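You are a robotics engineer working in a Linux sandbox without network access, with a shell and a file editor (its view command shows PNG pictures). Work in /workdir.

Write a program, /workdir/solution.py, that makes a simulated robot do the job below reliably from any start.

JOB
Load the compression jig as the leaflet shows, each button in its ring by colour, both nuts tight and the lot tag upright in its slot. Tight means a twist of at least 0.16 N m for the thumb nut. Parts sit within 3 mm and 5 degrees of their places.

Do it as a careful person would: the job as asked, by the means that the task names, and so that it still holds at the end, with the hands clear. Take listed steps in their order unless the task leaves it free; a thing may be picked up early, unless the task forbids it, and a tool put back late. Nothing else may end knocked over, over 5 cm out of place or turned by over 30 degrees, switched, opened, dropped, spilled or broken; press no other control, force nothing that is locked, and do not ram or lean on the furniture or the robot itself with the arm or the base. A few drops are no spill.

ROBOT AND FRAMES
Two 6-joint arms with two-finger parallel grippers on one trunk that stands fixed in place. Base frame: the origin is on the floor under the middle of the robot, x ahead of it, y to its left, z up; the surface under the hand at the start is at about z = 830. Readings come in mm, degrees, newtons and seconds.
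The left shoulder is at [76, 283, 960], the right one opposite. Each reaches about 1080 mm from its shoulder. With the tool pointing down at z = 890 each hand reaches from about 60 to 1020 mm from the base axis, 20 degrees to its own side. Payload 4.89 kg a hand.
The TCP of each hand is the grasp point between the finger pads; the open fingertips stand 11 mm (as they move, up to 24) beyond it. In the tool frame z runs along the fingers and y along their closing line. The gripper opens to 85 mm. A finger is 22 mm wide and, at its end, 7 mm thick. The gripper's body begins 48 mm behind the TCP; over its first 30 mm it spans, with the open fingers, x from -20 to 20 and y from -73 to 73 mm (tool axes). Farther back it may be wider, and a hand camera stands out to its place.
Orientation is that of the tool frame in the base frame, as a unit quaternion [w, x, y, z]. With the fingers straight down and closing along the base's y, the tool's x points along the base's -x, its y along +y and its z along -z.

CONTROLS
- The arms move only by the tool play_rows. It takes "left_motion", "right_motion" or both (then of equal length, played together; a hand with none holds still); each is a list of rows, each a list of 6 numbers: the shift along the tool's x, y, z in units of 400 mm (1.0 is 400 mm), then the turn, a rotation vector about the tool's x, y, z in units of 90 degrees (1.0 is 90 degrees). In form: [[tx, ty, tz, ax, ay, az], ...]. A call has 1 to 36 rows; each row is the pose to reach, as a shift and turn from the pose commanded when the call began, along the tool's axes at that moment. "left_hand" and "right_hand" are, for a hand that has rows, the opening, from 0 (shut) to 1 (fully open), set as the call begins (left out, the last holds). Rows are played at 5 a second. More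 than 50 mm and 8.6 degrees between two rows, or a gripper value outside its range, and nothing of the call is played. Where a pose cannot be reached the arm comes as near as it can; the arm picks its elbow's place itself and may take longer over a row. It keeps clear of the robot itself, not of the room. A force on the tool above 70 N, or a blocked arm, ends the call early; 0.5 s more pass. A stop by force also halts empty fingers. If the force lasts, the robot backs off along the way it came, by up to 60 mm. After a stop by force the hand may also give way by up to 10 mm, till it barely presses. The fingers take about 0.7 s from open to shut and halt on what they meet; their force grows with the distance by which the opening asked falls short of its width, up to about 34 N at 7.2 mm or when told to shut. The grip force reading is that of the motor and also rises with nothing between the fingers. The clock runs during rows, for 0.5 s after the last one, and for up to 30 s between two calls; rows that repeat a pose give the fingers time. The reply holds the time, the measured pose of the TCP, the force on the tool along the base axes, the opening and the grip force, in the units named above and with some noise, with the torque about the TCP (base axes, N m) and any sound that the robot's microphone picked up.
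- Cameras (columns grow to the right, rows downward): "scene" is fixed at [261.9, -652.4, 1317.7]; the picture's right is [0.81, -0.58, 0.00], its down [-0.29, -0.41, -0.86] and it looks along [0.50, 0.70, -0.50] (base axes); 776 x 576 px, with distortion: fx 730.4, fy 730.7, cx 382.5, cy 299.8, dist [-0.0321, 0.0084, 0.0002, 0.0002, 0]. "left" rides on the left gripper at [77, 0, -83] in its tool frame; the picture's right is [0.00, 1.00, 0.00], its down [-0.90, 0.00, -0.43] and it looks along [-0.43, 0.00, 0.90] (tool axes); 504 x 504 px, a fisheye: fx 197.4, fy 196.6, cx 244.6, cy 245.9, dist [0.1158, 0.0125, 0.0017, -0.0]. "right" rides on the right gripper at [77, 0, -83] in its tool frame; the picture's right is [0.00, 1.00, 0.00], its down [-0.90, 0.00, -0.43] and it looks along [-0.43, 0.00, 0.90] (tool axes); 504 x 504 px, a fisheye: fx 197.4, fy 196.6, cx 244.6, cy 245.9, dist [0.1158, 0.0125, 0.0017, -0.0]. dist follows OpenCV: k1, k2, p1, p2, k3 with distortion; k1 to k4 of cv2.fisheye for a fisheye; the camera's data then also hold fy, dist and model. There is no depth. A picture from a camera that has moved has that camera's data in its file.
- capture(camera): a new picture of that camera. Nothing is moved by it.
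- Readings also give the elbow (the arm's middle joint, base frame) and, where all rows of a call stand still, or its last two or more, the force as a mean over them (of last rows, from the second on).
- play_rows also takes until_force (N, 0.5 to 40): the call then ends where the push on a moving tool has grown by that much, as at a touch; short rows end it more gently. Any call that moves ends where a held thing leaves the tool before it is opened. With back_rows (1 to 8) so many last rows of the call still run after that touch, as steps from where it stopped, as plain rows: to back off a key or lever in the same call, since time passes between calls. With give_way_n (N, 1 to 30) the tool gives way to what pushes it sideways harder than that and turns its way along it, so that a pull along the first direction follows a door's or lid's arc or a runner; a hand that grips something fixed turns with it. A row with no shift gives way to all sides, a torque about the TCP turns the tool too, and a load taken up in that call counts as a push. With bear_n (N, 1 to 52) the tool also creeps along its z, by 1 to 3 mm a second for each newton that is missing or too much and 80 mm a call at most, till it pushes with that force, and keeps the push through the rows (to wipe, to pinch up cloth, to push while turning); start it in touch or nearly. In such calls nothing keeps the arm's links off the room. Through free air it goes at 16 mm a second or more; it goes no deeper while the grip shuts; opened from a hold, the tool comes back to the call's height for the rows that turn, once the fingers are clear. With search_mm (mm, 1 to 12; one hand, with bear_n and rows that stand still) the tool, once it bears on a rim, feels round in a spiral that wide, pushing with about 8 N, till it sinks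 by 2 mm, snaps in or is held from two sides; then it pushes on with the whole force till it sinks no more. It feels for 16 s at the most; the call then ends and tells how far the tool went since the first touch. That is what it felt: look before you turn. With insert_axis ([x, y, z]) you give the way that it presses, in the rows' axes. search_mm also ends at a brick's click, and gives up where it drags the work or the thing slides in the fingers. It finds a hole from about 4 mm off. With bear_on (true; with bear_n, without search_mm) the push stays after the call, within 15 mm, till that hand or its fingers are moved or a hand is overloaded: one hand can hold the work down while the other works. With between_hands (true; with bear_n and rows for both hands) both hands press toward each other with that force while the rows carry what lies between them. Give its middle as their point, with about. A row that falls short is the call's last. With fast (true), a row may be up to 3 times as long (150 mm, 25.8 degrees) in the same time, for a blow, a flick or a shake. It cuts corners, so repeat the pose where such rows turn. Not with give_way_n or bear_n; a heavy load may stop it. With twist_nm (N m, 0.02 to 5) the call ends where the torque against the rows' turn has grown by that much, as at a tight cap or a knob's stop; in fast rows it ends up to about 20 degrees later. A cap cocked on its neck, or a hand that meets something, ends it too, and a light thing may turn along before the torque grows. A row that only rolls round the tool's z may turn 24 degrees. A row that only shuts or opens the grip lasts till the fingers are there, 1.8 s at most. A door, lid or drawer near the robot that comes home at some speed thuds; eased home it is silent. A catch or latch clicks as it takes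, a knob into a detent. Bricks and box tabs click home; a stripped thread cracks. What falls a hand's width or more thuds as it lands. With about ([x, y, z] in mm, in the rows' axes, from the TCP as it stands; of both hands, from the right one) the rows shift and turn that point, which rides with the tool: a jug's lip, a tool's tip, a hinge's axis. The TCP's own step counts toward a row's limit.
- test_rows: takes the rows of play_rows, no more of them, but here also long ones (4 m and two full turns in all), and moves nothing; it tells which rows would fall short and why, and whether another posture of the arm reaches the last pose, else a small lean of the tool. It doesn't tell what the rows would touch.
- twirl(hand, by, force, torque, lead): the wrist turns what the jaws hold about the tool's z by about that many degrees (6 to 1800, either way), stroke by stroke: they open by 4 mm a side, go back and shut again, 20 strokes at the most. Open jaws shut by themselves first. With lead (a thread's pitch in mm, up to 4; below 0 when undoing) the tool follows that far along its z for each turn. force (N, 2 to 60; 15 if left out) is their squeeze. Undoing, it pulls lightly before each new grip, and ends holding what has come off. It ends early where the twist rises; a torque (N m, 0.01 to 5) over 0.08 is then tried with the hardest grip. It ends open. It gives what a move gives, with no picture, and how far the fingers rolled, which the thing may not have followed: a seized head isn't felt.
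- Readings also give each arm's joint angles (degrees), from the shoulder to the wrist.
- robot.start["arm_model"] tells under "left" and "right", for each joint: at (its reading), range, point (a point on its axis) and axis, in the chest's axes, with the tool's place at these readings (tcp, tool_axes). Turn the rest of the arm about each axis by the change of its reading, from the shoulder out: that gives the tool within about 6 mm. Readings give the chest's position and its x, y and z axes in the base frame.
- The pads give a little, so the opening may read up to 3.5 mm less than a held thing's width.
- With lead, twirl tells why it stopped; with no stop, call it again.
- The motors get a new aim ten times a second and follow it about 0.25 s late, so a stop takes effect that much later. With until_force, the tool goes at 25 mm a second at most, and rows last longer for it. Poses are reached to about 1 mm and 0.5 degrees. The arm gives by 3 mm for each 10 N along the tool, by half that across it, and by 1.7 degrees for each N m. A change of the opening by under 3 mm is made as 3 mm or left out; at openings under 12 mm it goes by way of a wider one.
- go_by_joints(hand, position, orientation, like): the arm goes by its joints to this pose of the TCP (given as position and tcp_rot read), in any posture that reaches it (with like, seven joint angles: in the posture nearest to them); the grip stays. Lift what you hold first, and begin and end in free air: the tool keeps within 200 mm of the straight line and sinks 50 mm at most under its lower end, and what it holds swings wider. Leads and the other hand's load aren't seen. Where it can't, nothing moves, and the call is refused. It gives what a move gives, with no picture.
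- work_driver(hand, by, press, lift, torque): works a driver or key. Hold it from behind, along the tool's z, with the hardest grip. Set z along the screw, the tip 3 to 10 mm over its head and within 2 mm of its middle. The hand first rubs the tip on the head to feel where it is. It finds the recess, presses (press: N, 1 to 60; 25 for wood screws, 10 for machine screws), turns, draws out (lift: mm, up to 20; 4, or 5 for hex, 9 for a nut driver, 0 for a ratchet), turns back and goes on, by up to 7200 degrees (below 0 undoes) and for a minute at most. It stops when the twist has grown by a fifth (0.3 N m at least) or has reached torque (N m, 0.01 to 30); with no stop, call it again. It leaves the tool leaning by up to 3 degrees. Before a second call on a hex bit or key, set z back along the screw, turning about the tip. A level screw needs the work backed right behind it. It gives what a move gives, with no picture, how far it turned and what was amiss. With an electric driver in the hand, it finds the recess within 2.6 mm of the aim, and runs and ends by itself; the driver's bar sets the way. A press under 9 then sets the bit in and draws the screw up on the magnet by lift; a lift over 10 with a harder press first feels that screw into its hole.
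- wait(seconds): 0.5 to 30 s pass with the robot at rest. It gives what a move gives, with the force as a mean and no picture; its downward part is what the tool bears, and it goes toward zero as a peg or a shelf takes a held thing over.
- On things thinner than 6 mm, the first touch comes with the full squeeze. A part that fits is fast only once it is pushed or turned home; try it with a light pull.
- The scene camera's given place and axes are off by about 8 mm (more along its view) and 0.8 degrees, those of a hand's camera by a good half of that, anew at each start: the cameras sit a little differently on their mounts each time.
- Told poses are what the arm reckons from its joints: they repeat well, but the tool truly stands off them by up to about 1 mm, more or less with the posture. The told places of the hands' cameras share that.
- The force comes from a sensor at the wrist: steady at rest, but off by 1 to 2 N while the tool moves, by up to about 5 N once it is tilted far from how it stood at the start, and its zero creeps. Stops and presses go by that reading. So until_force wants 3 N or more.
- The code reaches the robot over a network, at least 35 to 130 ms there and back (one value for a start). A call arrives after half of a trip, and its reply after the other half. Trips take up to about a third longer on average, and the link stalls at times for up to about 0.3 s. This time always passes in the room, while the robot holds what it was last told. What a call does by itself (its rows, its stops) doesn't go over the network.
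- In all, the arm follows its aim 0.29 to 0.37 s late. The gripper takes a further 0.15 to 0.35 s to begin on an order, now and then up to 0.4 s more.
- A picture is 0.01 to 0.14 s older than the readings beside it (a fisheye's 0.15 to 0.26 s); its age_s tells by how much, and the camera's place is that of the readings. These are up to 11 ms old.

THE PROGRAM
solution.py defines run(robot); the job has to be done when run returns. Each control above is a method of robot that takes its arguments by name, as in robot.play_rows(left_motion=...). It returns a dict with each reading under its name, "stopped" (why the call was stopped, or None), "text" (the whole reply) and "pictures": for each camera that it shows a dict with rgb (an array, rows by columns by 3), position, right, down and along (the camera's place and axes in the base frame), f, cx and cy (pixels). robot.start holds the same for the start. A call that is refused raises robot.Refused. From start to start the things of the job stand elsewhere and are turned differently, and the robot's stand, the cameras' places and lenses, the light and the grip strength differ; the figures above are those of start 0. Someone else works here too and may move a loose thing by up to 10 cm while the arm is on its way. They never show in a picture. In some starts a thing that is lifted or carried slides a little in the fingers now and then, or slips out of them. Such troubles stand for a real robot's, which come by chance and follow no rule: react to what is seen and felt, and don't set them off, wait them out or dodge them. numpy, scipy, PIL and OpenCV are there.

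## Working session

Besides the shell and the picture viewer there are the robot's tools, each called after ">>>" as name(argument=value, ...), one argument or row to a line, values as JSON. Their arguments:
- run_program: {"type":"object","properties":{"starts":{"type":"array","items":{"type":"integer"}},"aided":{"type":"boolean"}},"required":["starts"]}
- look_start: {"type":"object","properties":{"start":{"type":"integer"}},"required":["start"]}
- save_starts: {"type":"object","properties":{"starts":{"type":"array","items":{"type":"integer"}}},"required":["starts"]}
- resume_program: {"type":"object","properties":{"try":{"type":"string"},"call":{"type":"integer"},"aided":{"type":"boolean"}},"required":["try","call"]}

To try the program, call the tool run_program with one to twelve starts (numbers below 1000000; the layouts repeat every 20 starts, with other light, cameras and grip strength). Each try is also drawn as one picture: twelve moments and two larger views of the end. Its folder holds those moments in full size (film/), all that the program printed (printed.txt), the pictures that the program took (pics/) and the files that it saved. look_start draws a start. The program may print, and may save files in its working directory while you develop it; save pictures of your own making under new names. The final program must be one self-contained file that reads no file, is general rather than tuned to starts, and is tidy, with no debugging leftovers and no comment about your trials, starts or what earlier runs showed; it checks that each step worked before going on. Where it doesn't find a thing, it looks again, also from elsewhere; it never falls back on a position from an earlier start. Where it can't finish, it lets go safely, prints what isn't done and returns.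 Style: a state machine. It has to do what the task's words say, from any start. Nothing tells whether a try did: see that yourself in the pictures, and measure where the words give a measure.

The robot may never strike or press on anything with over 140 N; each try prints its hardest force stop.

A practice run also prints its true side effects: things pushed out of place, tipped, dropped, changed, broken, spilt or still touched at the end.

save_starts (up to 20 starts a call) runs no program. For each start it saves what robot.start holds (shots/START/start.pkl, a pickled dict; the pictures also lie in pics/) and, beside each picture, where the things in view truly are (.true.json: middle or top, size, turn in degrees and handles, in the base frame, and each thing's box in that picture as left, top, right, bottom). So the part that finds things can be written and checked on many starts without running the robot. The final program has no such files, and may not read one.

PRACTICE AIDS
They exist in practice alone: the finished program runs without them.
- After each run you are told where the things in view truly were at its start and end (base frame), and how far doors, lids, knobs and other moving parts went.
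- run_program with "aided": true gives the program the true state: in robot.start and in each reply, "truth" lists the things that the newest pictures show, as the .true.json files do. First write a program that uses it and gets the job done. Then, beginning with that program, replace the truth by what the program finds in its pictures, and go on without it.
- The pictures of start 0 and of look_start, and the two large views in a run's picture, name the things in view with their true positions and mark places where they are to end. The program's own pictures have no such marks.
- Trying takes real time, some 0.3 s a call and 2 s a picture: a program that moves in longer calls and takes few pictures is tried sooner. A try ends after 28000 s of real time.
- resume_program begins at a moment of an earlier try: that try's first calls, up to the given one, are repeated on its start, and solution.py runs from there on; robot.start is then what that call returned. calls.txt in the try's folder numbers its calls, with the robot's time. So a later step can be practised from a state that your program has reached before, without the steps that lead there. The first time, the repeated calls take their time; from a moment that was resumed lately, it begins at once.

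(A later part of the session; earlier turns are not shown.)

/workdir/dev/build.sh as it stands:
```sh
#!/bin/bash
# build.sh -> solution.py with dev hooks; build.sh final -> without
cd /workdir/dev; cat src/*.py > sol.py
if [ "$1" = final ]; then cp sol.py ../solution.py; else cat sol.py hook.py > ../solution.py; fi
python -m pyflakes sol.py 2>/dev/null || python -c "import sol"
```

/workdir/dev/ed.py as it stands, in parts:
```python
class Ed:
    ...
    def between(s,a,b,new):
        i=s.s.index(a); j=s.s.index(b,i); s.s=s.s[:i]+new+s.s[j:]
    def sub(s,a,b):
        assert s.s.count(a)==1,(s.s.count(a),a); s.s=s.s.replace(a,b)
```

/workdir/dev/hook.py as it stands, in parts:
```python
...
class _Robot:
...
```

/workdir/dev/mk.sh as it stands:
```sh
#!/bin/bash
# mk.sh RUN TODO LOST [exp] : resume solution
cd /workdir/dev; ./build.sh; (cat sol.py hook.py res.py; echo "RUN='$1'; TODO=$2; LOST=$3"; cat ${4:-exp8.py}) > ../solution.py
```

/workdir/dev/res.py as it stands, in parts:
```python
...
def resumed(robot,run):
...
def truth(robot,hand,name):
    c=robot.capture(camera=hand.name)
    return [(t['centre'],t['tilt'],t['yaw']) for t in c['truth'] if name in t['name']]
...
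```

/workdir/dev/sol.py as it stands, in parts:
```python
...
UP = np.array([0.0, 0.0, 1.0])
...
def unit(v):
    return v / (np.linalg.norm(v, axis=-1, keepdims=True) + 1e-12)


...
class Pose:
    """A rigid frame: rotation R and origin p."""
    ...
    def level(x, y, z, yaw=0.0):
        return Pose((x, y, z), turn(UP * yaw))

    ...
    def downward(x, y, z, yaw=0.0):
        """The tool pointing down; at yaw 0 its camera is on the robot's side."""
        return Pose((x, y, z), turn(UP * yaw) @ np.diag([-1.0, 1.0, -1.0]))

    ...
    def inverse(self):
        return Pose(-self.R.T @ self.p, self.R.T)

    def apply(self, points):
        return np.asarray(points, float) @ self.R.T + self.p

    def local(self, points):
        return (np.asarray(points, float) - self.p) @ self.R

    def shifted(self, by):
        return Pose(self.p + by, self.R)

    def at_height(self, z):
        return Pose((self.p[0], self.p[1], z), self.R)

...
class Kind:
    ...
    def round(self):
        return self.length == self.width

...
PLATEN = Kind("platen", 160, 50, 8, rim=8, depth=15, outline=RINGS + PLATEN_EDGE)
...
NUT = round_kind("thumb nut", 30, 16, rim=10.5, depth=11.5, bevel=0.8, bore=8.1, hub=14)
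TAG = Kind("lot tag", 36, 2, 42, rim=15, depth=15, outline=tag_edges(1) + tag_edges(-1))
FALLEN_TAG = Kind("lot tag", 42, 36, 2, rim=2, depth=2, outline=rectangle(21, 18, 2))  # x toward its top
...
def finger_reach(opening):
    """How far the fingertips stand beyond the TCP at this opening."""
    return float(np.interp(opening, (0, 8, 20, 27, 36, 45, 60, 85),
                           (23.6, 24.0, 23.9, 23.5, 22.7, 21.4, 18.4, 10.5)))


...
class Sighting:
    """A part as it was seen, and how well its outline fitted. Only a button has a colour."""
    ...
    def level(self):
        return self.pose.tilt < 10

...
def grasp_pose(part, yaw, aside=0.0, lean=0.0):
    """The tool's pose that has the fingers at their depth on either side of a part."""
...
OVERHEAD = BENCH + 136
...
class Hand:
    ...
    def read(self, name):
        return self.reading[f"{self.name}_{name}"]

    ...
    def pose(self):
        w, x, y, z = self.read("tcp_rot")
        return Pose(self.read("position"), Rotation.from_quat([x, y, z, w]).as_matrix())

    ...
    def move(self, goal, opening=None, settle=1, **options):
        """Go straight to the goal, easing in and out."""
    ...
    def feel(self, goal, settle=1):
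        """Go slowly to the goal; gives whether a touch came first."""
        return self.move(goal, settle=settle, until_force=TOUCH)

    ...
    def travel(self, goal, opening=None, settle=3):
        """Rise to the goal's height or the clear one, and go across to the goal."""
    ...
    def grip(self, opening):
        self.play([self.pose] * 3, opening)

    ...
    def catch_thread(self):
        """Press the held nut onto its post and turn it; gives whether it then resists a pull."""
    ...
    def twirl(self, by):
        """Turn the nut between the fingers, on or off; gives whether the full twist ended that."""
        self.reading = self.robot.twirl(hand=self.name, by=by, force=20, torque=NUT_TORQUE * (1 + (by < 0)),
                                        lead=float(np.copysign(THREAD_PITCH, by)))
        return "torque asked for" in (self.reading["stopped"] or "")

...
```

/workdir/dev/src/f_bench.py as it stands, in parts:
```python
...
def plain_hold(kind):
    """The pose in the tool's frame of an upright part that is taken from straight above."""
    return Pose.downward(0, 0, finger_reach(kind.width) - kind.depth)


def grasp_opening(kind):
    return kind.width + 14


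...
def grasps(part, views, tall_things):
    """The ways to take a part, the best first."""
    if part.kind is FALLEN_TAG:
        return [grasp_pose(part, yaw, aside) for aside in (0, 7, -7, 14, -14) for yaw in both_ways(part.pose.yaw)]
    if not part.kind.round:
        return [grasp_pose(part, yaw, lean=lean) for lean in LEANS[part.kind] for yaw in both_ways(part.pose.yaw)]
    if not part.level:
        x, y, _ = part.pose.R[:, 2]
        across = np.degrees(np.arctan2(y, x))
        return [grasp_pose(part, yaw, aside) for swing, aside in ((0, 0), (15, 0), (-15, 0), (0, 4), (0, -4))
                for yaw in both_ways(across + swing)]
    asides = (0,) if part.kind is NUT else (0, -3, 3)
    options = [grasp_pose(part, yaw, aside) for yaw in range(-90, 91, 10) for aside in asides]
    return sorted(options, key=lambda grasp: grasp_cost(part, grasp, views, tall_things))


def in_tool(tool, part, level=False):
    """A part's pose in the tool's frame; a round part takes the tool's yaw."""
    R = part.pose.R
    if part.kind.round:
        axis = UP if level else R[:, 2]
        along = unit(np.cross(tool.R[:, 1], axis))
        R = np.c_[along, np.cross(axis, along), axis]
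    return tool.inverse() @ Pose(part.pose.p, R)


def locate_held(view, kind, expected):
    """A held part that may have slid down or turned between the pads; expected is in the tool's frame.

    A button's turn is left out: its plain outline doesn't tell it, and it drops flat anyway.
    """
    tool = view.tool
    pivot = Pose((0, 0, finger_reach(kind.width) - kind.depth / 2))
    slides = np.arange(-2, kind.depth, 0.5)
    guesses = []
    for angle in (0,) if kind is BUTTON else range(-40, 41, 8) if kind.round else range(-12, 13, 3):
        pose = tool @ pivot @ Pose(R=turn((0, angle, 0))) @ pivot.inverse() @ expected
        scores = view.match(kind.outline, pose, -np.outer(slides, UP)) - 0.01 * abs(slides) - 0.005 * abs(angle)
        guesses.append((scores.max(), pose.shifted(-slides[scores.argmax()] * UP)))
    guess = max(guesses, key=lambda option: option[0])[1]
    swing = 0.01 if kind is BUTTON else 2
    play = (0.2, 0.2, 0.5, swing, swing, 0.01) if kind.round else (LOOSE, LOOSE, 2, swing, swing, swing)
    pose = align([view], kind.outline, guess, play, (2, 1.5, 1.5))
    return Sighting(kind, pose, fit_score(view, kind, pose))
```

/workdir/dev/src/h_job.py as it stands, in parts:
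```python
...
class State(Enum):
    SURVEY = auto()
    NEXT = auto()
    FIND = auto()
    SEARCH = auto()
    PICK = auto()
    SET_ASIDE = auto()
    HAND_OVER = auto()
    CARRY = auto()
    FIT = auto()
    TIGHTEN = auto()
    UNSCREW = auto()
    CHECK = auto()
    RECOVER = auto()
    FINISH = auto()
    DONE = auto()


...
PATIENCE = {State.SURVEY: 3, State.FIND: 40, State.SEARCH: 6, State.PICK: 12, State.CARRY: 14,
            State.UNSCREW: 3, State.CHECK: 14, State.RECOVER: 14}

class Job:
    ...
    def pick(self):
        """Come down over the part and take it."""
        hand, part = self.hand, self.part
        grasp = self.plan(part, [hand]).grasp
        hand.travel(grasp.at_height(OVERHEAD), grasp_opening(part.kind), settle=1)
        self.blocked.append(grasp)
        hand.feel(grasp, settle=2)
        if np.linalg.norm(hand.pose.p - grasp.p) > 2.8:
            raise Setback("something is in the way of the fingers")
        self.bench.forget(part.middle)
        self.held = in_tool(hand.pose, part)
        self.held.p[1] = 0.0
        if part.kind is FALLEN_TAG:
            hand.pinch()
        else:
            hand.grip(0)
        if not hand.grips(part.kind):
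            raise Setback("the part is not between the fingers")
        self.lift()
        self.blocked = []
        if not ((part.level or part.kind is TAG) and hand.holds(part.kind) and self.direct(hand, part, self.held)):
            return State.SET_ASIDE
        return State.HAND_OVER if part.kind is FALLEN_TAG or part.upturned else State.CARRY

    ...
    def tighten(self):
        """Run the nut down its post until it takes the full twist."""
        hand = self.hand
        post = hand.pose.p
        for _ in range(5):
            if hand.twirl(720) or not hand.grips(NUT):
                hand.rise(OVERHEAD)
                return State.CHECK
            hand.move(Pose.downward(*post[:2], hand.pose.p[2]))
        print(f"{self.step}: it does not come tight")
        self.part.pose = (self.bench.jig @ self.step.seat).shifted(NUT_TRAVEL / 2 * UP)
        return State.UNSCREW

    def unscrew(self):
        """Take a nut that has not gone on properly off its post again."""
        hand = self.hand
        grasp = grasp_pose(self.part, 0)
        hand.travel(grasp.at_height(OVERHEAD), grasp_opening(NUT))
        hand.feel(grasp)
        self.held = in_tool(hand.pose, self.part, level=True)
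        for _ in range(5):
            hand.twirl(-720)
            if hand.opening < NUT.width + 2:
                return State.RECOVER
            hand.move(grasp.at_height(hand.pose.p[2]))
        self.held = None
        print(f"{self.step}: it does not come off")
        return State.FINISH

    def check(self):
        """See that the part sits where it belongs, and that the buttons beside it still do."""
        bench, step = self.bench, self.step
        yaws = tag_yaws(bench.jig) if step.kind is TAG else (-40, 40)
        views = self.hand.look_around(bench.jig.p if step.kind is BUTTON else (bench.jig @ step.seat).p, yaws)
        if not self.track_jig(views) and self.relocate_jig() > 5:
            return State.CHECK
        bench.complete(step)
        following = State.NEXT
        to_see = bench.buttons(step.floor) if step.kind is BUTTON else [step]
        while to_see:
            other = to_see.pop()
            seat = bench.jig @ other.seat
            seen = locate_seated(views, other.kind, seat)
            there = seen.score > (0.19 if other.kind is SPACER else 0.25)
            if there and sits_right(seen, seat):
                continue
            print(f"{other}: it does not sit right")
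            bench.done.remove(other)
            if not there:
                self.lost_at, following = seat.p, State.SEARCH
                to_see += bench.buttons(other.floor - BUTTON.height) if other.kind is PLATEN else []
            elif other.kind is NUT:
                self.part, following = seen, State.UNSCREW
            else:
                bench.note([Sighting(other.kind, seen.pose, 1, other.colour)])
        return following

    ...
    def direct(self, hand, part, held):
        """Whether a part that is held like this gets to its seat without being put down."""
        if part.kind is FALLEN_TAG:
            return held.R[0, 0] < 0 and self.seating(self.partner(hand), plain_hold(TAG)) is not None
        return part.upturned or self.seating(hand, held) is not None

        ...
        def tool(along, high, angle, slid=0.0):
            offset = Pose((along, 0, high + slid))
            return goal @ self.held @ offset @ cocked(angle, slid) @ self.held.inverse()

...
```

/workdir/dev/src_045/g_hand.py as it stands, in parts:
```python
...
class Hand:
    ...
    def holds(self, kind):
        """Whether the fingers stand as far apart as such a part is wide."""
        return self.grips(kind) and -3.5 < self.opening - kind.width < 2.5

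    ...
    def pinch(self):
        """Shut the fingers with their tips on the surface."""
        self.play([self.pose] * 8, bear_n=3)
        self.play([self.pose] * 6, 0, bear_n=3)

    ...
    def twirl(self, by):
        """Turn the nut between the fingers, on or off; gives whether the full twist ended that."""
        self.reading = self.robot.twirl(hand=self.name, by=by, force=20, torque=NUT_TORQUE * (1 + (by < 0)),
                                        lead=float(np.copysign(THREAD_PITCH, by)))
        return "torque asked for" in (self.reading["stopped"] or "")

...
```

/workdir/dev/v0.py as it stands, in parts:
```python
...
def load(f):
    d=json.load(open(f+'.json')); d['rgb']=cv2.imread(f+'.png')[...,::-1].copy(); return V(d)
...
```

```bash
cd /workdir
sed -n '/== DROP .thumb/,$p' runs/046_start63/trace.txt | cut -c1-250 | head -30; echo; sed -n '/== HAND_OVER/,$p' runs/046_start64/trace.txt | cut -c1-200 | head -32; echo; sed -n '/== CARRY .lot tag/,$p' runs/046_start80/trace.txt | cut -c1-200 | head -50
```

```text
== DROP [thumb nut at -66 mm, 41 mm over the base] fit 20
   306 play_ r [650.9  75.4 945.8] w 29.7 F [-0.2 -0.7 -0.2]   
   307 play_ r [651.4  74.4 936.7] w 29.7 F [-0.8 -0.4  0. ]   
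   308 play_ r [651.4  74.4 936.7] w 34.7 F [-0.8 -0.4  0.5]   
   309 play_ r [651.4  74.4 937. ] w 0.0 F [-0.4 -0.6  1. ]   
== RECOVER [thumb nut at -66 mm, 41 mm over the base] view 89 cpu 99
   310 play_ r [651.4  74.4 937. ] w 0.0 F [-0.3 -0.7  0.9]   
   311 play_ r [651.4  74.7 936.2] w 40.9 F [-0.3 -0.4  0.8]   
   312 play_ r [652.   74.8 966.8] w 40.9 F [-0.2 -0.7  0.1]   
== CHECK [thumb nut at -66 mm, 41 mm over the base] view 89 cpu 99
   313 play_ r [651.3  75.6 965.7] w 85.1 F [-0.2 -0.4  0.2]   
   315 play_ r [651.3  75.5 965.7] w 85.1 F [-0.5 -0.6  0.4]   
    jig True 0.97 [715.3  60.2] -13.04 truth [([651.0, 76.0, 905.0], 0)]
    locate_seated -> thumb nut  [651.5  75.  907.1] tilt 0 yaw -13.0 s 0.63
== UNSCREW [thumb nut at -66 mm, 41 mm over the base] view 91 cpu 99
   317 play_ r [651.6  74.8 966. ] w 44.0 F [-0.3 -0.6  0.7]   
   318 play_ r [651.3  74.7 924.1] w 44.0 F [-0.6 -0.5  0.8] {'until_force': 4.0}  
   319 twirl r [651.4  75.1 923.2] w 44.5 F [-0.5 -0.6  0.4]  -56.0 the twist at the wrist rose to the torque asked for
   320 play_ r [651.4  75.1 923.2] w 44.5 F [ 0.1 -0.7  0.7]   
   321 twirl r [651.2  75.1 922.9] w 44.5 F [-0.6 -0.5  0.4]  -56.0 the twist at the wrist rose to the torque asked for
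   322 play_ r [651.2  75.1 923. ] w 44.5 F [-0.3 -0.6  0.3]   
   323 twirl r [650.9  75.  922.5] w 44.5 F [-0.1 -0.7  0.9]  -55.0 the twist at the wrist rose to the torque asked for
   324 play_ r [650.9  75.  922.5] w 44.5 F [-0.5 -0.6  0.5]   
   325 twirl r [650.9  75.  922.3] w 43.1 F [-0.3 -0.8  0.5]  -56.0 the twist at the wrist rose to the torque asked for
   326 play_ r [651.   75.  922.3] w 43.1 F [-0.5 -0.9  1. ]   
   327 twirl r [650.6  75.  922.2] w 44.5 F [-0.3 -0.5  0.8]  -56.0 the twist at the wrist rose to the torque asked for
   328 play_ r [651.4  75.5 922.2] w 44.5 F [-0.3 -0.5  0.6]   
== FINISH [thumb nut at -66 mm, 41 mm over the base] view 91 cpu 99
   329 play_ r [651.4  75.1 965.8] w 44.5 F [-0.2 -0.4  0.4]   
   330 play_ r [ 428.  -399.3 1080.4] w 44.5 F [-0.3 -0.4  0.7]   

== HAND_OVER [thumb nut at +66 mm, 41 mm over the base] view 153 cpu 233
   515 play_ r [ 475.5 -107.1  966.2] w 29.6 F [ 0.2  0.8 -0.7]   
   516 play_ r [ 519.9  -24.7 1019.9] w 29.6 F [-0.4  0.3 -0.9]   
   517 play_ r [ 519.8  -25.5 1020.4] w 29.6 F [ 0.4 -1.3 -3.2]   
   518 play_ l [ 519.5   81.6 1019.6] w 44.4 F [ 0.   0.6 -0.1]   
   519 play_ l [ 520.3   81.9 1020.2] w 44.4 F [ 0.1  2.4 -0.5]   
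   520 play_ l [ 519.2   11.3 1020.9] w 44.4 F [0.  2.9 0.2] {'until_force': 4.0}  
   521 play_ l [ 519.3   11.4 1020.8] w 29.3 F [ 1.   2.6 -0.1]   
   522 play_ r [ 519.9  -25.5 1020.4] w 55.7 F [-0.4 -0.4 -3.2]   
   523 play_ l [ 519.4   41.5 1020.9] w 29.3 F [ 0.5  2.  -0.7]   
   524 play_ r [ 519.9  -95.  1020.6] w 55.7 F [ 0.1 -1.2 -2.9]   
   525 go_by r [ 519.6 -245.1 1050.5] w 55.7 F [ 0.1  1.3 -0.5]   
   526 play_ r [ 429.9 -399.3 1080.6] w 55.7 F [-0.1  0.6 -0.4]   
== CARRY [thumb nut at +66 mm, 41 mm over the base] view 153 cpu 233
  held [ 0.   0.  11.7] tilt 0.0
== RECOVER [thumb nut at +66 mm, 41 mm over the base] view 153 cpu 233
   527 play_ l [ 519.4   41.5 1020.9] w 29.3 F [0.6 2.5 0. ]   
== SET_ASIDE [thumb nut at +66 mm, 41 mm over the base] view 153 cpu 233
== RECOVER [thumb nut at +66 mm, 41 mm over the base] view 153 cpu 233
   528 play_ l [ 519.4   41.5 1020.9] w 29.3 F [ 0.2  2.4 -0.1]   
== CARRY [thumb nut at +66 mm, 41 mm over the base] view 153 cpu 233
  held [ 0.   0.  11.7] tilt 0.0
== RECOVER [thumb nut at +66 mm, 41 mm over the base] view 153 cpu 233
   529 play_ l [ 519.5   41.5 1020.9] w 29.3 F [ 0.4  2.1 -0.1]   
== SET_ASIDE [thumb nut at +66 mm, 41 mm over the base] view 153 cpu 233
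== RECOVER [thumb nut at +66 mm, 41 mm over the base] view 153 cpu 234
   530 play_ l [ 519.4   41.5 1020.9] w 29.3 F [0.6 2.6 0. ]   
== CARRY [thumb nut at +66 mm, 41 mm over the base] view 153 cpu 234
  held [ 0.   0.  11.7] tilt 0.0
== RECOVER [thumb nut at +66 mm, 41 mm over the base] view 153 cpu 234
   531 play_ l [ 519.4   41.5 1020.9] w 29.3 F [ 0.2  2.1 -0.2]   
== SET_ASIDE [thumb nut at +66 mm, 41 mm over the base] view 153 cpu 234

== CARRY [lot tag at -62 mm, 0 mm over the base] view 102 cpu 102
   357 play_ r [821.1 149.7 969. ] w 2.4 F [ 0.  -0.2  0.5]   
    jig True 0.87 [763.5 112.8] 170.74 truth [([830.0, 149.0, 942.0], 1)]
  held [-6.6  0.   9.4] tilt 23.9
== FIT [lot tag at -62 mm, 0 mm over the base] view 103 cpu 102
   359 play_ r [822.5 150.2 968.5] w 2.4 F [-0.4  0.2  0.7]   
   360 play_ r [817.9 150.1 926.9] w 2.4 F [0.1 0.  0.8]   
   361 play_ r [817.6 150.7 904.4] w 2.4 F [0.2 0.1 1.3] {'until_force': 4.0}  
   362 play_ r [822.8 149.8 904.1] w 2.4 F [ 1.9 -0.3  1.3]   
   363 play_ r [822.6 150.5 896.2] w 2.4 F [-0.1 -0.5  2. ] {'until_force': 4.0}  TOUCH
   364 play_ r [822.6 150.5 896.2] w 12.7 F [ 0.  -0.2  1.1]   
   365 play_ r [822.8 150.6 965.4] w 12.7 F [0.2 0.  1.1]   
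== CHECK [lot tag at -62 mm, 0 mm over the base] view 103 cpu 102
   366 play_ r [820.9 139.4 966.6] w 84.7 F [-0.1  0.   0.5]   
   368 play_ r [821.2 140.3 966.2] w 84.7 F [ 0.  -0.3  0.7]   
   370 play_ r [821.  139.9 965.8] w 84.7 F [-0.3 -0.1  0.5]   
    jig True 0.82 [763.9 112.8] 170.88 truth []
    locate_seated -> lot tag  [830.4 146.2 882.4] tilt 1 yaw 170.9 s 0.53
== NEXT [lot tag at -62 mm, 0 mm over the base] view 106 cpu 102
== FIND [lot tag at -62 mm, 0 mm over the base] view 106 cpu 102
   372 play_ r [ 431.4 -400.7 1081.8] w 84.7 F [-0.1  0.1  0.1]   
   373 play_ l [830.5 146.1 965.5] w 85.2 F [0.  0.1 0.2]   
   375 play_ l [830.5 146.3 965.8] w 85.2 F [-0.1 -0.1  0.2]   
    locate_seated -> lot tag  [832.6 149.3 883.3] tilt 1 yaw 170.9 s 0.66
== PICK [lot tag at -62 mm, 0 mm over the base] view 108 cpu 102
   377 play_ l [832.3 148.9 966.1] w 16.1 F [0.2 0.1 0.2]   
   378 play_ l [832.6 149.5 899.5] w 16.1 F [0.6 0.2 0.4] {'until_force': 4.0}  
   379 play_ l [832.6 149.4 899.5] w 2.4 F [ 0.2 -0.6  0.7]   
   380 play_ l [832.5 149.6 967.7] w 2.4 F [ 0.1  0.3 -0.4] {'until_force': 10}  
  held [-0.1  0.   8.7] tilt 0.7
== CARRY [lot tag at -62 mm, 0 mm over the base] view 108 cpu 102
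   381 play_ l [832.3 148.2 967.8] w 2.4 F [0.1 0.4 0. ]   
    jig True 0.77 [763.9 112.8] 170.88 truth [([832.0, 148.0, 937.0], 1)]
  held [-0.1  0.   8.7] tilt 0.7
== FIT [lot tag at -62 mm, 0 mm over the base] view 109 cpu 102
   383 play_ l [832.3 148.2 967.8] w 2.4 F [0.5 0.3 0.1]   
   384 play_ l [837.4 148.  931.5] w 2.4 F [0.2 0.5 0.9]   
   385 play_ l [837.4 147.4 908.9] w 2.4 F [0.2 0.7 0.2] {'until_force': 4.0}  
   386 play_ l [831.9 148.8 907. ] w 2.4 F [0.4 0.2 0.1]   
   387 play_ l [832.  148.9 899.6] w 2.4 F [ 0.5 -0.1  0.8] {'until_force': 4.0}  TOUCH
   388 play_ l [832.  148.9 899.6] w 12.7 F [0.2 0.2 0.3]   
   389 play_ l [832.1 148.3 966. ] w 12.7 F [ 0.   0.1 -0.5]   
== CHECK [lot tag at -62 mm, 0 mm over the base] view 109 cpu 102
   390 play_ l [832.1 148.1 966.1] w 84.7 F [0.  0.1 0.2]   
   392 play_ l [832.8 148.5 966.4] w 85.2 F [ 0.1  0.1 -0.2]   
   394 play_ l [832.9 148.6 965.9] w 85.2 F [ 0.2 -0.3  0.7]   
    jig True 0.85 [764.2 113.6] 170.81 truth []
    locate_seated -> lot tag  [832.1 148.6 883.3] tilt 0 yaw 170.8 s 0.71
== NEXT [lot tag at -62 mm, 0 mm over the base] view 112 cpu 102
== FINISH [lot tag at -62 mm, 0 mm over the base] view 112 cpu 102
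```

```bash
cd /workdir; sed -n '/== DROP .platen/,/== FIND .spacer at -66 mm, 20/p' runs/046_start68/trace.txt | grep -v "stock [sbt]" | cut -c1-170 | grep -v "== NEXT" | head -60; echo ...; sed -n '/== FIND .platen at +0 mm, 33/,$p' runs/046_start68/trace.txt | grep  "part platen\|stock platen\|TOUCH\|SEARCH" | cut -c1-150 | head -24
```

```text
== DROP [platen at +0 mm, 12 mm over the base] carry 0.5
   177 play_ r [766.6 -38.4 929.8] w 50.2 F [-0.3 -0.9 -4.4]   
   178 play_ r [766.6 -38.5 930. ] w 55.1 F [-0.1 -0.9 -0.1]   
   179 play_ r [766.6 -38.5 929.9] w 0.0 F [ 0.  -0.8  0. ]   
== RECOVER [platen at +0 mm, 12 mm over the base] view 57 cpu 89
   180 play_ r [766.6 -38.5 929.9] w 0.0 F [ 0.2 -0.7 -0.1]   
   181 play_ r [766.6 -38.5 929.9] w 60.7 F [ 0.1 -0.9 -0.1]   
   182 play_ r [766.6 -38.6 966.2] w 60.7 F [ 0.2 -0.1  0.2]   
== SEARCH [platen at +0 mm, 12 mm over the base] view 57 cpu 89
   183 play_ r [ 707.   -49.1 1009.9] w 84.8 F [ 0.2 -0.4 -0.2]   
   185 play_ r [ 805.9  -48.3 1009.8] w 84.8 F [-0.9 -0.6  0.2]   
   187 play_ r [ 806.9  -38.8 1010.6] w 84.8 F [-0.2 -1.   0.6]   
   189 play_ r [ 806.7  -28.4 1009.6] w 84.8 F [-0.2 -1.2  0.1]   
   191 play_ r [ 706.3  -28.  1010.5] w 84.8 F [-0.1 -0.4 -0.3]   
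  jig [707.3  97.4 848. ] 57.66
  stock lot tag  [ 835.8 -298.3  872.4] tilt 0 yaw 1.1 s 0.56
  stock platen  [763.3 -45.5 848.5] tilt 1 yaw 166.0 s 0.91
== FIND [platen at +0 mm, 12 mm over the base] view 62 cpu 126
   193 play_ r [763.2 -45.3 965.6] w 84.8 F [-0.7 -0.3  0.7]   
   195 play_ r [763.2 -45.1 965.6] w 84.8 F [-0.6 -0.3  1.5]   
  part platen  [763.1 -44.9 846.9] tilt 12 yaw 166.1 s 0.95
== PICK [platen at +0 mm, 12 mm over the base] view 64 cpu 126
   197 play_ r [762.9 -45.2 966.1] w 64.0 F [-0.5 -0.1  0.4]   
   198 play_ r [763.2 -44.9 859.8] w 64.0 F [-0.1 -0.4  0.9] {'until_force': 4.0}  
   199 play_ r [763.1 -45.  860. ] w 50.5 F [-1.1 -1.4  1.4]   
   200 play_ r [763.4 -45.5 932.7] w 50.5 F [ 0.2 -0.3 -4.5]   
  held [0.2 0.  9. ] tilt 11.5
== SET_ASIDE [platen at +0 mm, 12 mm over the base] view 64 cpu 126
   201 play_ r [763.3 -45.3 934.4] w 50.5 F [ 0.2 -0.2 -4.9]   
   202 play_ r [762.6 -45.8 859.9] w 50.5 F [-0.7 -0.2 -2.9] {'until_force': 4.0}  TOUCH
   203 play_ r [762.6 -45.8 860. ] w 60.7 F [-0.6  0.4  1.1]   
   204 play_ r [762.7 -45.7 966.2] w 60.7 F [-0.1  0.2  0.7]   
== FIND [platen at +0 mm, 12 mm over the base] view 64 cpu 126
   205 play_ r [763.1 -45.  965.6] w 85.1 F [ 0.7 -0.1  0.5]   
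   207 play_ r [762.8 -45.1 966.3] w 85.1 F [-0.2 -0.1  0.6]   
   209 play_ r [763.6 -44.2 965.8] w 85.1 F [ 0.1 -0.6  1.1]   
   211 play_ r [762.7 -45.2 966. ] w 85.1 F [-0.5 -0.8  0.5]   
  part platen  [762.8 -45.8 846.9] tilt 12 yaw 166.1 s 0.92
== PICK [platen at +0 mm, 12 mm over the base] view 68 cpu 126
   213 play_ r [763.  -45.4 965.7] w 64.4 F [-0.2  0.2  0.8]   
   214 play_ r [762.8 -46.6 859.9] w 64.4 F [-0.2 -0.8  1.2] {'until_force': 4.0}  
   215 play_ r [762.7 -46.6 860. ] w 50.5 F [-0.1 -1.   1.3]   
   216 play_ r [762.6 -46.9 933.3] w 50.5 F [-0.8  0.2 -4.5]   
  held [0.2 0.  9.1] tilt 11.9
== SET_ASIDE [platen at +0 mm, 12 mm over the base] view 68 cpu 126
   217 play_ r [763.5 -45.7 934.5] w 50.5 F [-0.6 -0.7 -4.8]   
   218 play_ r [762.6 -47.2 859.8] w 50.5 F [ 0.2 -0.3 -3.8] {'until_force': 4.0}  TOUCH
   219 play_ r [762.5 -47.2 859.9] w 60.7 F [ 0.  -0.4  0.8]   
   220 play_ r [762.5 -46.8 966.3] w 60.7 F [ 0.4 -0.6  0.8]   
== FIND [platen at +0 mm, 12 mm over the base] view 68 cpu 126
   221 play_ r [762.8 -46.3 965.7] w 85.1 F [-0.1 -0.4  1.1]   
   223 play_ r [762.7 -46.1 965.9] w 85.1 F [-0.5 -0.6  0.2]   
   225 play_ r [763.4 -45.5 966. ] w 85.1 F [ 0.  -0.3  0.3]   
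   227 play_ r [762.1 -45.4 966.6] w 85.1 F [0.1 0.3 0.5]   
  part platen  [762.4 -47.1 847.1] tilt 11 yaw 166.4 s 0.91
== PICK [platen at +0 mm, 12 mm over the base] view 72 cpu 126
   229 play_ r [762.7 -46.8 965.5] w 64.4 F [ 0.1 -0.4  0.5]   
   230 play_ r [762.  -47.5 859.2] w 64.4 F [-0.4 -0.5  1.1] {'until_force': 4.0}  
   231 play_ r [761.8 -47.7 859.2] w 50.5 F [-0.4  0.1  1. ]   
   232 play_ r [761.4 -48.  933.5] w 50.5 F [-0.1 -0.5 -4.6]   
...
  part platen  [762.6 -47.7 838.6] tilt 6 yaw 166.7 s 1.00
   465 play_ r [762.  -47.5 856.2] w 64.4 F [ 0.3 -1.2  2.6] {'until_force': 4.0}  TOUCH
  part platen  [762.6 -47.8 838.9] tilt 6 yaw 166.7 s 0.99
   472 play_ r [759.8 -47.1 857.4] w 64.4 F [-0.1  0.   2. ] {'until_force': 4.0}  TOUCH
  part platen  [762.5 -47.7 838.6] tilt 6 yaw 166.7 s 0.98
   479 play_ r [765.9 -47.9 857.5] w 64.4 F [-0.2 -0.2  2.2] {'until_force': 4.0}  TOUCH
  part platen  [762.3 -47.6 839.4] tilt 6 yaw 166.7 s 0.99
   486 play_ r [758.  -45.8 858. ] w 64.4 F [ 0.5 -0.7  1.9] {'until_force': 4.0}  TOUCH
  part platen  [762.7 -47.9 838.6] tilt 6 yaw 166.7 s 0.99
   493 play_ r [767.3 -48.5 858. ] w 64.4 F [-1.8  0.1  2.5] {'until_force': 4.0}  TOUCH
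  part platen  [762.5 -47.7 838.7] tilt 6 yaw 166.7 s 0.98
   500 play_ r [755.  -46.1 858.7] w 64.4 F [0.6 0.  1.9] {'until_force': 4.0}  TOUCH
  part platen  [762.8 -47.7 838.8] tilt 6 yaw 166.7 s 0.99
   507 play_ r [769.9 -49.6 858.9] w 64.4 F [-1.1  0.5  2.9] {'until_force': 4.0}  TOUCH
  part platen  [762.8 -47.7 838.8] tilt 6 yaw 166.7 s 0.99
== SEARCH [platen at +0 mm, 33 mm over the base] view 156 cpu 221
  stock platen  [763.1 -46.8 837.5] tilt 1 yaw -13.0 s 0.97
  part platen  [762.6 -47.8 839. ] tilt 6 yaw -13.3 s 0.99
   588 play_ r [762.1 -47.4 856.1] w 64.4 F [-0.1 -0.5  2.6] {'until_force': 4.0}  TOUCH
  part platen  [762.6 -47.7 838.9] tilt 6 yaw -13.3 s 0.99
   595 play_ r [760.1 -47.  857.3] w 64.4 F [-0.3 -0.2  3.2] {'until_force': 4.0}  TOUCH
  part platen  [762.5 -47.9 839.1] tilt 7 yaw -13.3 s 0.99
   602 play_ r [765.3 -48.3 857.6] w 64.4 F [-0.8 -0.6  2. ] {'until_force': 4.0}  TOUCH
  part platen  [762.6 -47.7 838.5] tilt 6 yaw -13.3 s 0.98
```

```bash
cd /workdir/dev; sed -n '316,319p' ../runs/046_start63/calls.txt | cut -c1-150; sed -n '525,527p' ../runs/046_start64/calls.txt | cut -c1-150
cat > exp16.py <<'E'
def run(robot):
    R=_Robot(robot); j=resumed(R,RUN); _S['job']=j
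    h=j.hands[1]; j.hand=h; j.step=j.steps[12]
    def T(s): print(s,h.pose.p,h.opening,h.read('contact_force'),h.reading['stopped'],[t for t in truth(R,h,'nut') if t[0][2]>860])
    part=Sighting(NUT,Pose.level(651.5,75,912.4),1)
    g=grasp_pose(part,0); h.travel(g.at_height(OVERHEAD),44); h.feel(g); h.grip(0); T('gripped')
    p=h.pose; h.move(p.shifted(6*UP),settle=2,until_force=8); T('pulled')
    h.move(p); print('caught',h.catch_thread()); T('after catch')
    h.twirl(720); T('720'); print(h.reading['text'][-300:])
    h.move(Pose.downward(651.3,75.3,h.pose.p[2]))
    for k in range(3):
        h.twirl(-720); T('-720'); print(h.reading['text'][-300:])
        if h.opening<33: break
        h.move(Pose.downward(651.3,75.3,h.pose.p[2]))
    h.grip(0); p=h.pose; h.move(p.shifted(8*UP),settle=2,until_force=8); T('pulled')
E
./mk.sh 046_start63 "[]" None exp16.py
```

```text
316 689.4 s capture
317 692.4 s play_rows
318 695.0 s play_rows
319 713.8 s twirl
525 1425.1 s go_by_joints
526 1427.2 s play_rows
527 1428.5 s play_rows
```

>>> resume_program(
  try="046_start63",
  call=316,
  aided=true,
)

```text
start 63: the program ran to its end; ended at 854 s after 24 calls; force stops 0; side effects: sj nut1 is still touched; picture: runs/047_start63/film.png
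truly, at the start (base frame, mm): compression jig middle [715.0, 61.0, 865.0], turned -13.0 degrees; steel spacer middle [570.0, 194.0, 835.0], turned 132.0 degrees; steel spacer middle [649.0, 217.0, 843.0], turned -133.0 degrees; test button middle [773.0, 329.0, 844.0], turned 163.0 degrees; test button middle [704.0, 317.0, 844.0], turned -100.0 degrees; test button middle [609.0, 390.0, 836.0], turned 112.0 degrees; platen middle [720.0, -151.0, 850.0], turned -92.0 degrees; steel spacer middle [575.0, 254.0, 835.0], turned 94.0 degrees; steel spacer middle [675.0, 435.0, 835.0], turned -18.0 degrees; test button middle [732.0, 197.0, 844.0], turned -176.0 degrees; test button middle [824.0, 184.0, 844.0], turned 31.0 degrees; test button middle [887.0, 363.0, 836.0], turned -179.0 degrees; platen middle [808.0, -155.0, 850.0], turned -92.0 degrees; lot tag middle [811.0, -280.0, 859.0], turned -2.0 degrees; thumb nut middle [556.0, -210.0, 838.0], turned -155.0 degrees; thumb nut middle [617.0, -293.0, 838.0], turned -84.0 degrees
truly, at the end (base frame, mm): compression jig middle [715.0, 61.0, 865.0], turned -13.0 degrees; steel spacer middle [779.0, 46.0, 853.0], turned 68.0 degrees; steel spacer middle [651.0, 75.0, 873.0], turned -65.0 degrees; test button middle [679.0, 69.0, 854.0], turned 118.0 degrees; test button middle [716.0, 61.0, 854.0], turned -84.0 degrees; test button middle [751.0, 53.0, 854.0], turned 139.0 degrees; platen middle [715.0, 61.0, 885.0], turned 168.0 degrees; steel spacer middle [780.0, 46.0, 873.0], turned 74.0 degrees; steel spacer middle [651.0, 76.0, 853.0], turned 7.0 degrees; test button middle [681.0, 69.0, 875.0], turned -99.0 degrees; test button middle [715.0, 61.0, 875.0], turned -23.0 degrees; test button middle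 [750.0, 53.0, 875.0], turned -172.0 degrees; platen middle [715.0, 61.0, 864.0], turned 167.0 degrees; lot tag middle [811.0, -280.0, 859.0], turned -2.0 degrees; thumb nut middle [556.0, -210.0, 838.0], turned -155.0 degrees; thumb nut middle [651.0, 76.0, 918.0], turned -166.0 degrees
gripped [651.3  75.  924.6] 29.1 [-0.2, 1.8, 0.5] None [([651.0, 76.0, 905.0], 0, -107.0)]
pulled [651.4  74.9 924.7] 29.1 [-0.3, -0.4, 0.3] stopped in row 3 (right hand): the force on the tool changed by as much as was asked; the commanded pose now lies on the row's line, as far along as the tool got [([651.0, 75.0, 905.0], 0, -107.0)]
caught True
after catch [651.3  75.1 924.4] 29.1 [-1.5, -1.3, 5.6] None [([651.0, 76.0, 905.0], 0, -167.0)]
720 [650.6  75.5 922.6] 44.0 [0.0, -0.3, 0.6] None [([651.0, 76.0, 902.0], 0, -166.0)]
ent: [0.01, 0.02, 0.0]
right_grip_width: 44.0
right_grip_force: 0.1
right_joint angles: [29.7, 41.5, 0.0, 65.5, 107.6, 89.3, 89.6]
right_elbow: [301.0, -274.0, 1277.9]
chest position: [-0.0, -0.0, 960.1]
chest axes: [[1.0, 0.0, 0.0], [0.0, 1.0, 0.0], [0.0, 0.0, 1.0]]
fingers rolled: 720.0
strokes: 5
-720 [651.7  74.5 926.1] 44.0 [-0.1, -0.1, 0.8] None [([651.0, 76.0, 905.0], 0, -166.0)]
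 [-0.01, 0.01, 0.0]
right_grip_width: 44.0
right_grip_force: 0.1
right_joint angles: [29.7, 41.5, 0.0, 64.9, 106.7, 89.3, -149.6]
right_elbow: [301.1, -274.9, 1278.1]
chest position: [-0.0, -0.0, 960.1]
chest axes: [[1.0, 0.0, 0.0], [0.0, 1.0, 0.0], [0.0, 0.0, 1.0]]
fingers rolled: -720.0
strokes: 5
-720 [651.5  75.4 931.6] 28.8 [-0.3, -0.2, -0.4] it has come off its thread and is still held [([651.0, 76.0, 910.0], 0, -166.0)]
orce: 43.2
right_joint angles: [29.9, 41.7, 0.0, 63.7, 105.2, 89.9, -149.9]
right_elbow: [300.9, -273.1, 1278.0]
chest position: [-0.0, -0.0, 960.1]
chest axes: [[1.0, 0.0, 0.0], [0.0, 1.0, 0.0], [0.0, 0.0, 1.0]]
fingers rolled: -360.0
strokes: 3
stopped: it has come off its thread and is still held
pulled [651.2  75.2 939.7] 28.8 [-0.4, -0.3, -0.3] None [([651.0, 76.0, 918.0], 0, -166.0)]
```

```bash
cd /workdir/dev
python - <<'E'
from ed import Ed
with Ed('h_job.py') as e:
    e.sub('''    UNSCREW = auto()
''','''    REGRIP = auto()
    UNSCREW = auto()
''')
    e.sub('State.UNSCREW: 3, State.CHECK','State.REGRIP: 5, State.UNSCREW: 3, State.CHECK')
    e.between('''        print(f"{self.step}: it does not come tight")''','''    def check(self):''','''        print(f"{self.step}: it does not come tight")
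        return State.UNSCREW

    def regrip(self):
        """Go back to a nut that stands high on its post: to run it down, or failing that to take it off."""
        grasp = grasp_pose(self.part, 0)
        self.hand.travel(grasp.at_height(OVERHEAD), grasp_opening(NUT))
        self.hand.feel(grasp)
        return State.TIGHTEN if self.visits[self.step, State.REGRIP] % 2 else State.UNSCREW

    def unscrew(self):
        """Take the nut between the fingers off its post, to be put on afresh."""
        hand = self.hand
        post = hand.pose.p
        for _ in range(5):
            if hand.twirl(-720):
                self.held = plain_hold(NUT)
                return State.RECOVER
            hand.move(Pose.downward(*post[:2], hand.pose.p[2]))
        print(f"{self.step}: it does not come off")
        return State.FINISH

''')
    e.sub('self.part, following = seen, State.UNSCREW','self.part, following = seen, State.REGRIP')
    e.sub('''        self.blocked.append(grasp)
        hand.feel(grasp, settle=2)
        if np.linalg.norm(hand.pose.p - grasp.p) > 2.8:
            raise''','''        self.blocked.append(grasp)
        hand.feel(grasp, settle=2)
        short = np.linalg.norm(hand.pose.p - grasp.p) > 2.8
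        depth = -part.pose.local(hand.pose.apply((0, 0, finger_reach(hand.opening))))[2]
        if short and (part.kind is not PLATEN or depth < 3):
            raise''')
    e.sub('''        if part.kind is FALLEN_TAG:
            hand.pinch()''','''        if short or part.kind is FALLEN_TAG:
            hand.pinch()''')
    e.sub('''        if not ((part.level or part.kind is TAG) and hand.holds(part.kind) and self.direct(hand, part, self.held)):
            return''','''        square = hand.holds(part.kind) and (part.level or part.kind in (PLATEN, TAG))
        if not (square and self.direct(hand, part, self.held)):
            return''')
with Ed('g_hand.py') as e:
    e.sub('''gives whether the full twist ended that."""''','''gives whether it has come tight, or off."""''')
    e.sub('''return "torque asked for" in (self''','''return ("torque asked for" if by > 0 else "come off") in (self''')
with Ed('f_bench.py') as e:
    e.between('def in_tool','def locate_held','''def in_tool(tool, part, level=False):
    """A part's pose in the tool's frame; a round part takes the tool's yaw, a flat one is squared by the pads."""
    across = tool.R[:, 1] * (1 if part.kind.round else np.sign(tool.R[:, 1] @ part.pose.R[:, 1]))
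    axis = UP if level and part.kind.round else part.pose.R[:, 2]
    along = unit(np.cross(across, axis))
    if not part.kind.round:
        axis = np.cross(along, across)
    return tool.inverse() @ Pose(part.pose.p, np.c_[along, np.cross(axis, along), axis])


''')
E
cat > exp17.py <<'E'
def run(robot):
    R=_Robot(robot); j=resumed(R,RUN); _S['job']=j
    h=j.hands[0]; print(h.read('joint angles'),h.pose.p,h.pose.R); like=[-6.6,-3.2,0,100.9,97.7,90,-6.7]
    print(robot.start.get('arm_model',{}).get('left',{}).get('range'))
    import itertools
    def go(goal,**k):
        x,y,z,w=Rotation.from_matrix(goal.R).as_quat()
        try:
            h.reading=robot.go_by_joints(hand='left',position=list(goal.p),orientation=[w,x,y,z],**k); print('OK',goal.p,goal.yaw,k,h.read('joint angles')); return True
        except robot.Refused as e: print('no',goal.p,round(goal.yaw),bool(k),e); return False
    goal=Pose.downward(*h.pose.p+(0,150,30))
    for g in [goal, Pose.downward(*goal.p,-90),Pose.downward(*goal.p,90)]:
        st=h.pose.inverse()@g
        rows=[[*(st.p/400*s),*(Rotation.from_matrix(st.R).as_rotvec(degrees=True)/90*s)] for s in np.linspace(.05,1,20)]
        print(robot.test_rows(left_motion=rows)['text'][:500])
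    for off,yaw in (((0,150,30),0),((0,150,30),-90),((0,150,30),90),((0,150,100),0),((0,60,100),0),((-60,250,80),0),((60,300,80),0)):
        if go(Pose.downward(*h.pose.p+off,yaw),like=like): break
E
./mk.sh 046_start64 "[]" None exp17.py; python - <<'E'
import pickle
S=pickle.load(open('/workdir/shots/4/start.pkl','rb')); print(S['arm_model']['left']['range'],S['left_joint angles'],S['right_joint angles'])
E
grep -h -B12 -A3 "go_by" ../runs/038_start43/trace.txt | cut -c1-100 | head -40
```

```text
[[-170.0, 170.0], [-95.0, 112.0], [0.0, 0.0], [2.0, 164.0], [-66.0, 273.0], [-170.0, 170.0], [-175.0, 175.0]] [10.7, 1.1, 0.0, 84.8, 85.8, 90.0, 10.7] [5.8, -3.8, 0.0, 99.5, 95.8, 90.0, 5.6]grep: ../runs/038_start43/trace.txt: No such file or directory
```

>>> resume_program(
  try="046_start64",
  call=526,
  aided=true,
)

```text
start 64: the program ran to its end; ended at 1429 s after 11 calls; force stops 0; side effects: sj nut1 is still touched; picture: runs/048_start64/film.png
truly, at the start (base frame, mm): compression jig middle [628.0, 16.0, 865.0], turned -170.0 degrees; steel spacer middle [559.0, 387.0, 835.0], turned 63.0 degrees; steel spacer middle [611.0, 303.0, 843.0], turned -98.0 degrees; test button middle [737.0, 270.0, 841.0], turned 27.0 degrees; test button middle [587.0, 202.0, 844.0], turned 92.0 degrees; test button middle [726.0, 432.0, 836.0], turned -140.0 degrees; platen middle [604.0, -180.0, 850.0], turned -90.0 degrees; steel spacer middle [772.0, 183.0, 835.0], turned -26.0 degrees; steel spacer middle [377.0, 153.0, 835.0], turned -170.0 degrees; test button middle [677.0, 127.0, 843.0], turned 83.0 degrees; test button middle [726.0, 177.0, 844.0], turned 73.0 degrees; test button middle [736.0, 339.0, 841.0], turned 45.0 degrees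; platen middle [692.0, -180.0, 850.0], turned -90.0 degrees; lot tag middle [700.0, -305.0, 859.0], turned 0.0 degrees; thumb nut middle [520.0, -392.0, 838.0], turned 87.0 degrees; thumb nut middle [584.0, -395.0, 838.0], turned -65.0 degrees
truly, at the end (base frame, mm): compression jig middle [628.0, 16.0, 865.0], turned -170.0 degrees; steel spacer middle [693.0, 28.0, 873.0], turned 172.0 degrees; steel spacer middle [563.0, 5.0, 853.0], turned -85.0 degrees; test button middle [663.0, 22.0, 854.0], turned -9.0 degrees; test button middle [628.0, 16.0, 854.0], turned 45.0 degrees; test button middle [594.0, 10.0, 854.0], turned 179.0 degrees; platen middle [628.0, 16.0, 864.0], turned 10.0 degrees; steel spacer middle [693.0, 28.0, 853.0], turned -35.0 degrees; steel spacer middle [564.0, 5.0, 873.0], turned 150.0 degrees; test button middle [664.0, 22.0, 875.0], turned 141.0 degrees; test button middle [628.0, 16.0, 875.0], turned 154.0 degrees; test button middle [593.0, 9.0, 875.0], turned 17.0 degrees; platen middle [628.0, 16.0, 885.0], turned 10.0 degrees; lot tag middle [700.0, -305.0, 859.0], turned 0.0 degrees; thumb nut middle [693.0, 28.0, 898.0], turned 68.0 degrees; thumb nut middle [520.0, 22.0, 1021.0], turned 1.0 degrees
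[0.3, 19.4, 0.0, 108.4, 43.3, -0.3, -84.6] [ 519.5   41.7 1020.8] [[-1. -0.  0.]
 [ 0.  0. -1.]
 [ 0. -1.  0.]]
[[-170.0, 170.0], [-95.0, 112.0], [0.0, 0.0], [2.0, 164.0], [-66.0, 273.0], [-170.0, 170.0], [-175.0, 175.0]]
left hand would fall short: row 1, 2, 3, 4, 5, 6, 7, 8, 9, 10, 11, 12, 13, 14, 15, 16, 17, 18, 19, 20 (row 1: the arm can't take that pose from this posture; short by 7.0 mm and 4.0 degrees; another posture of the arm reaches the last pose)
every row is in reach
left hand would fall short: row 1, 2, 17, 18, 19, 20 (row 1: the arm can't take that pose from this posture; short by 7.0 mm and 6.0 degrees; another posture of the arm reaches the last pose)
no [ 519.5  191.7 1050.8] 0 True it found no way there; nothing moved
no [ 519.5  191.7 1050.8] -90 True it found no way there; nothing moved
no [ 519.5  191.7 1050.8] 90 True it found no way there; nothing moved
no [ 519.5  191.7 1120.8] 0 True it found no way there; nothing moved
no [ 519.5  101.7 1120.8] 0 True it found no way there; nothing moved
no [ 459.5  291.7 1100.8] 0 True it found no way there; nothing moved
no [ 579.5  341.7 1100.8] 0 True it found no way there; nothing moved
```

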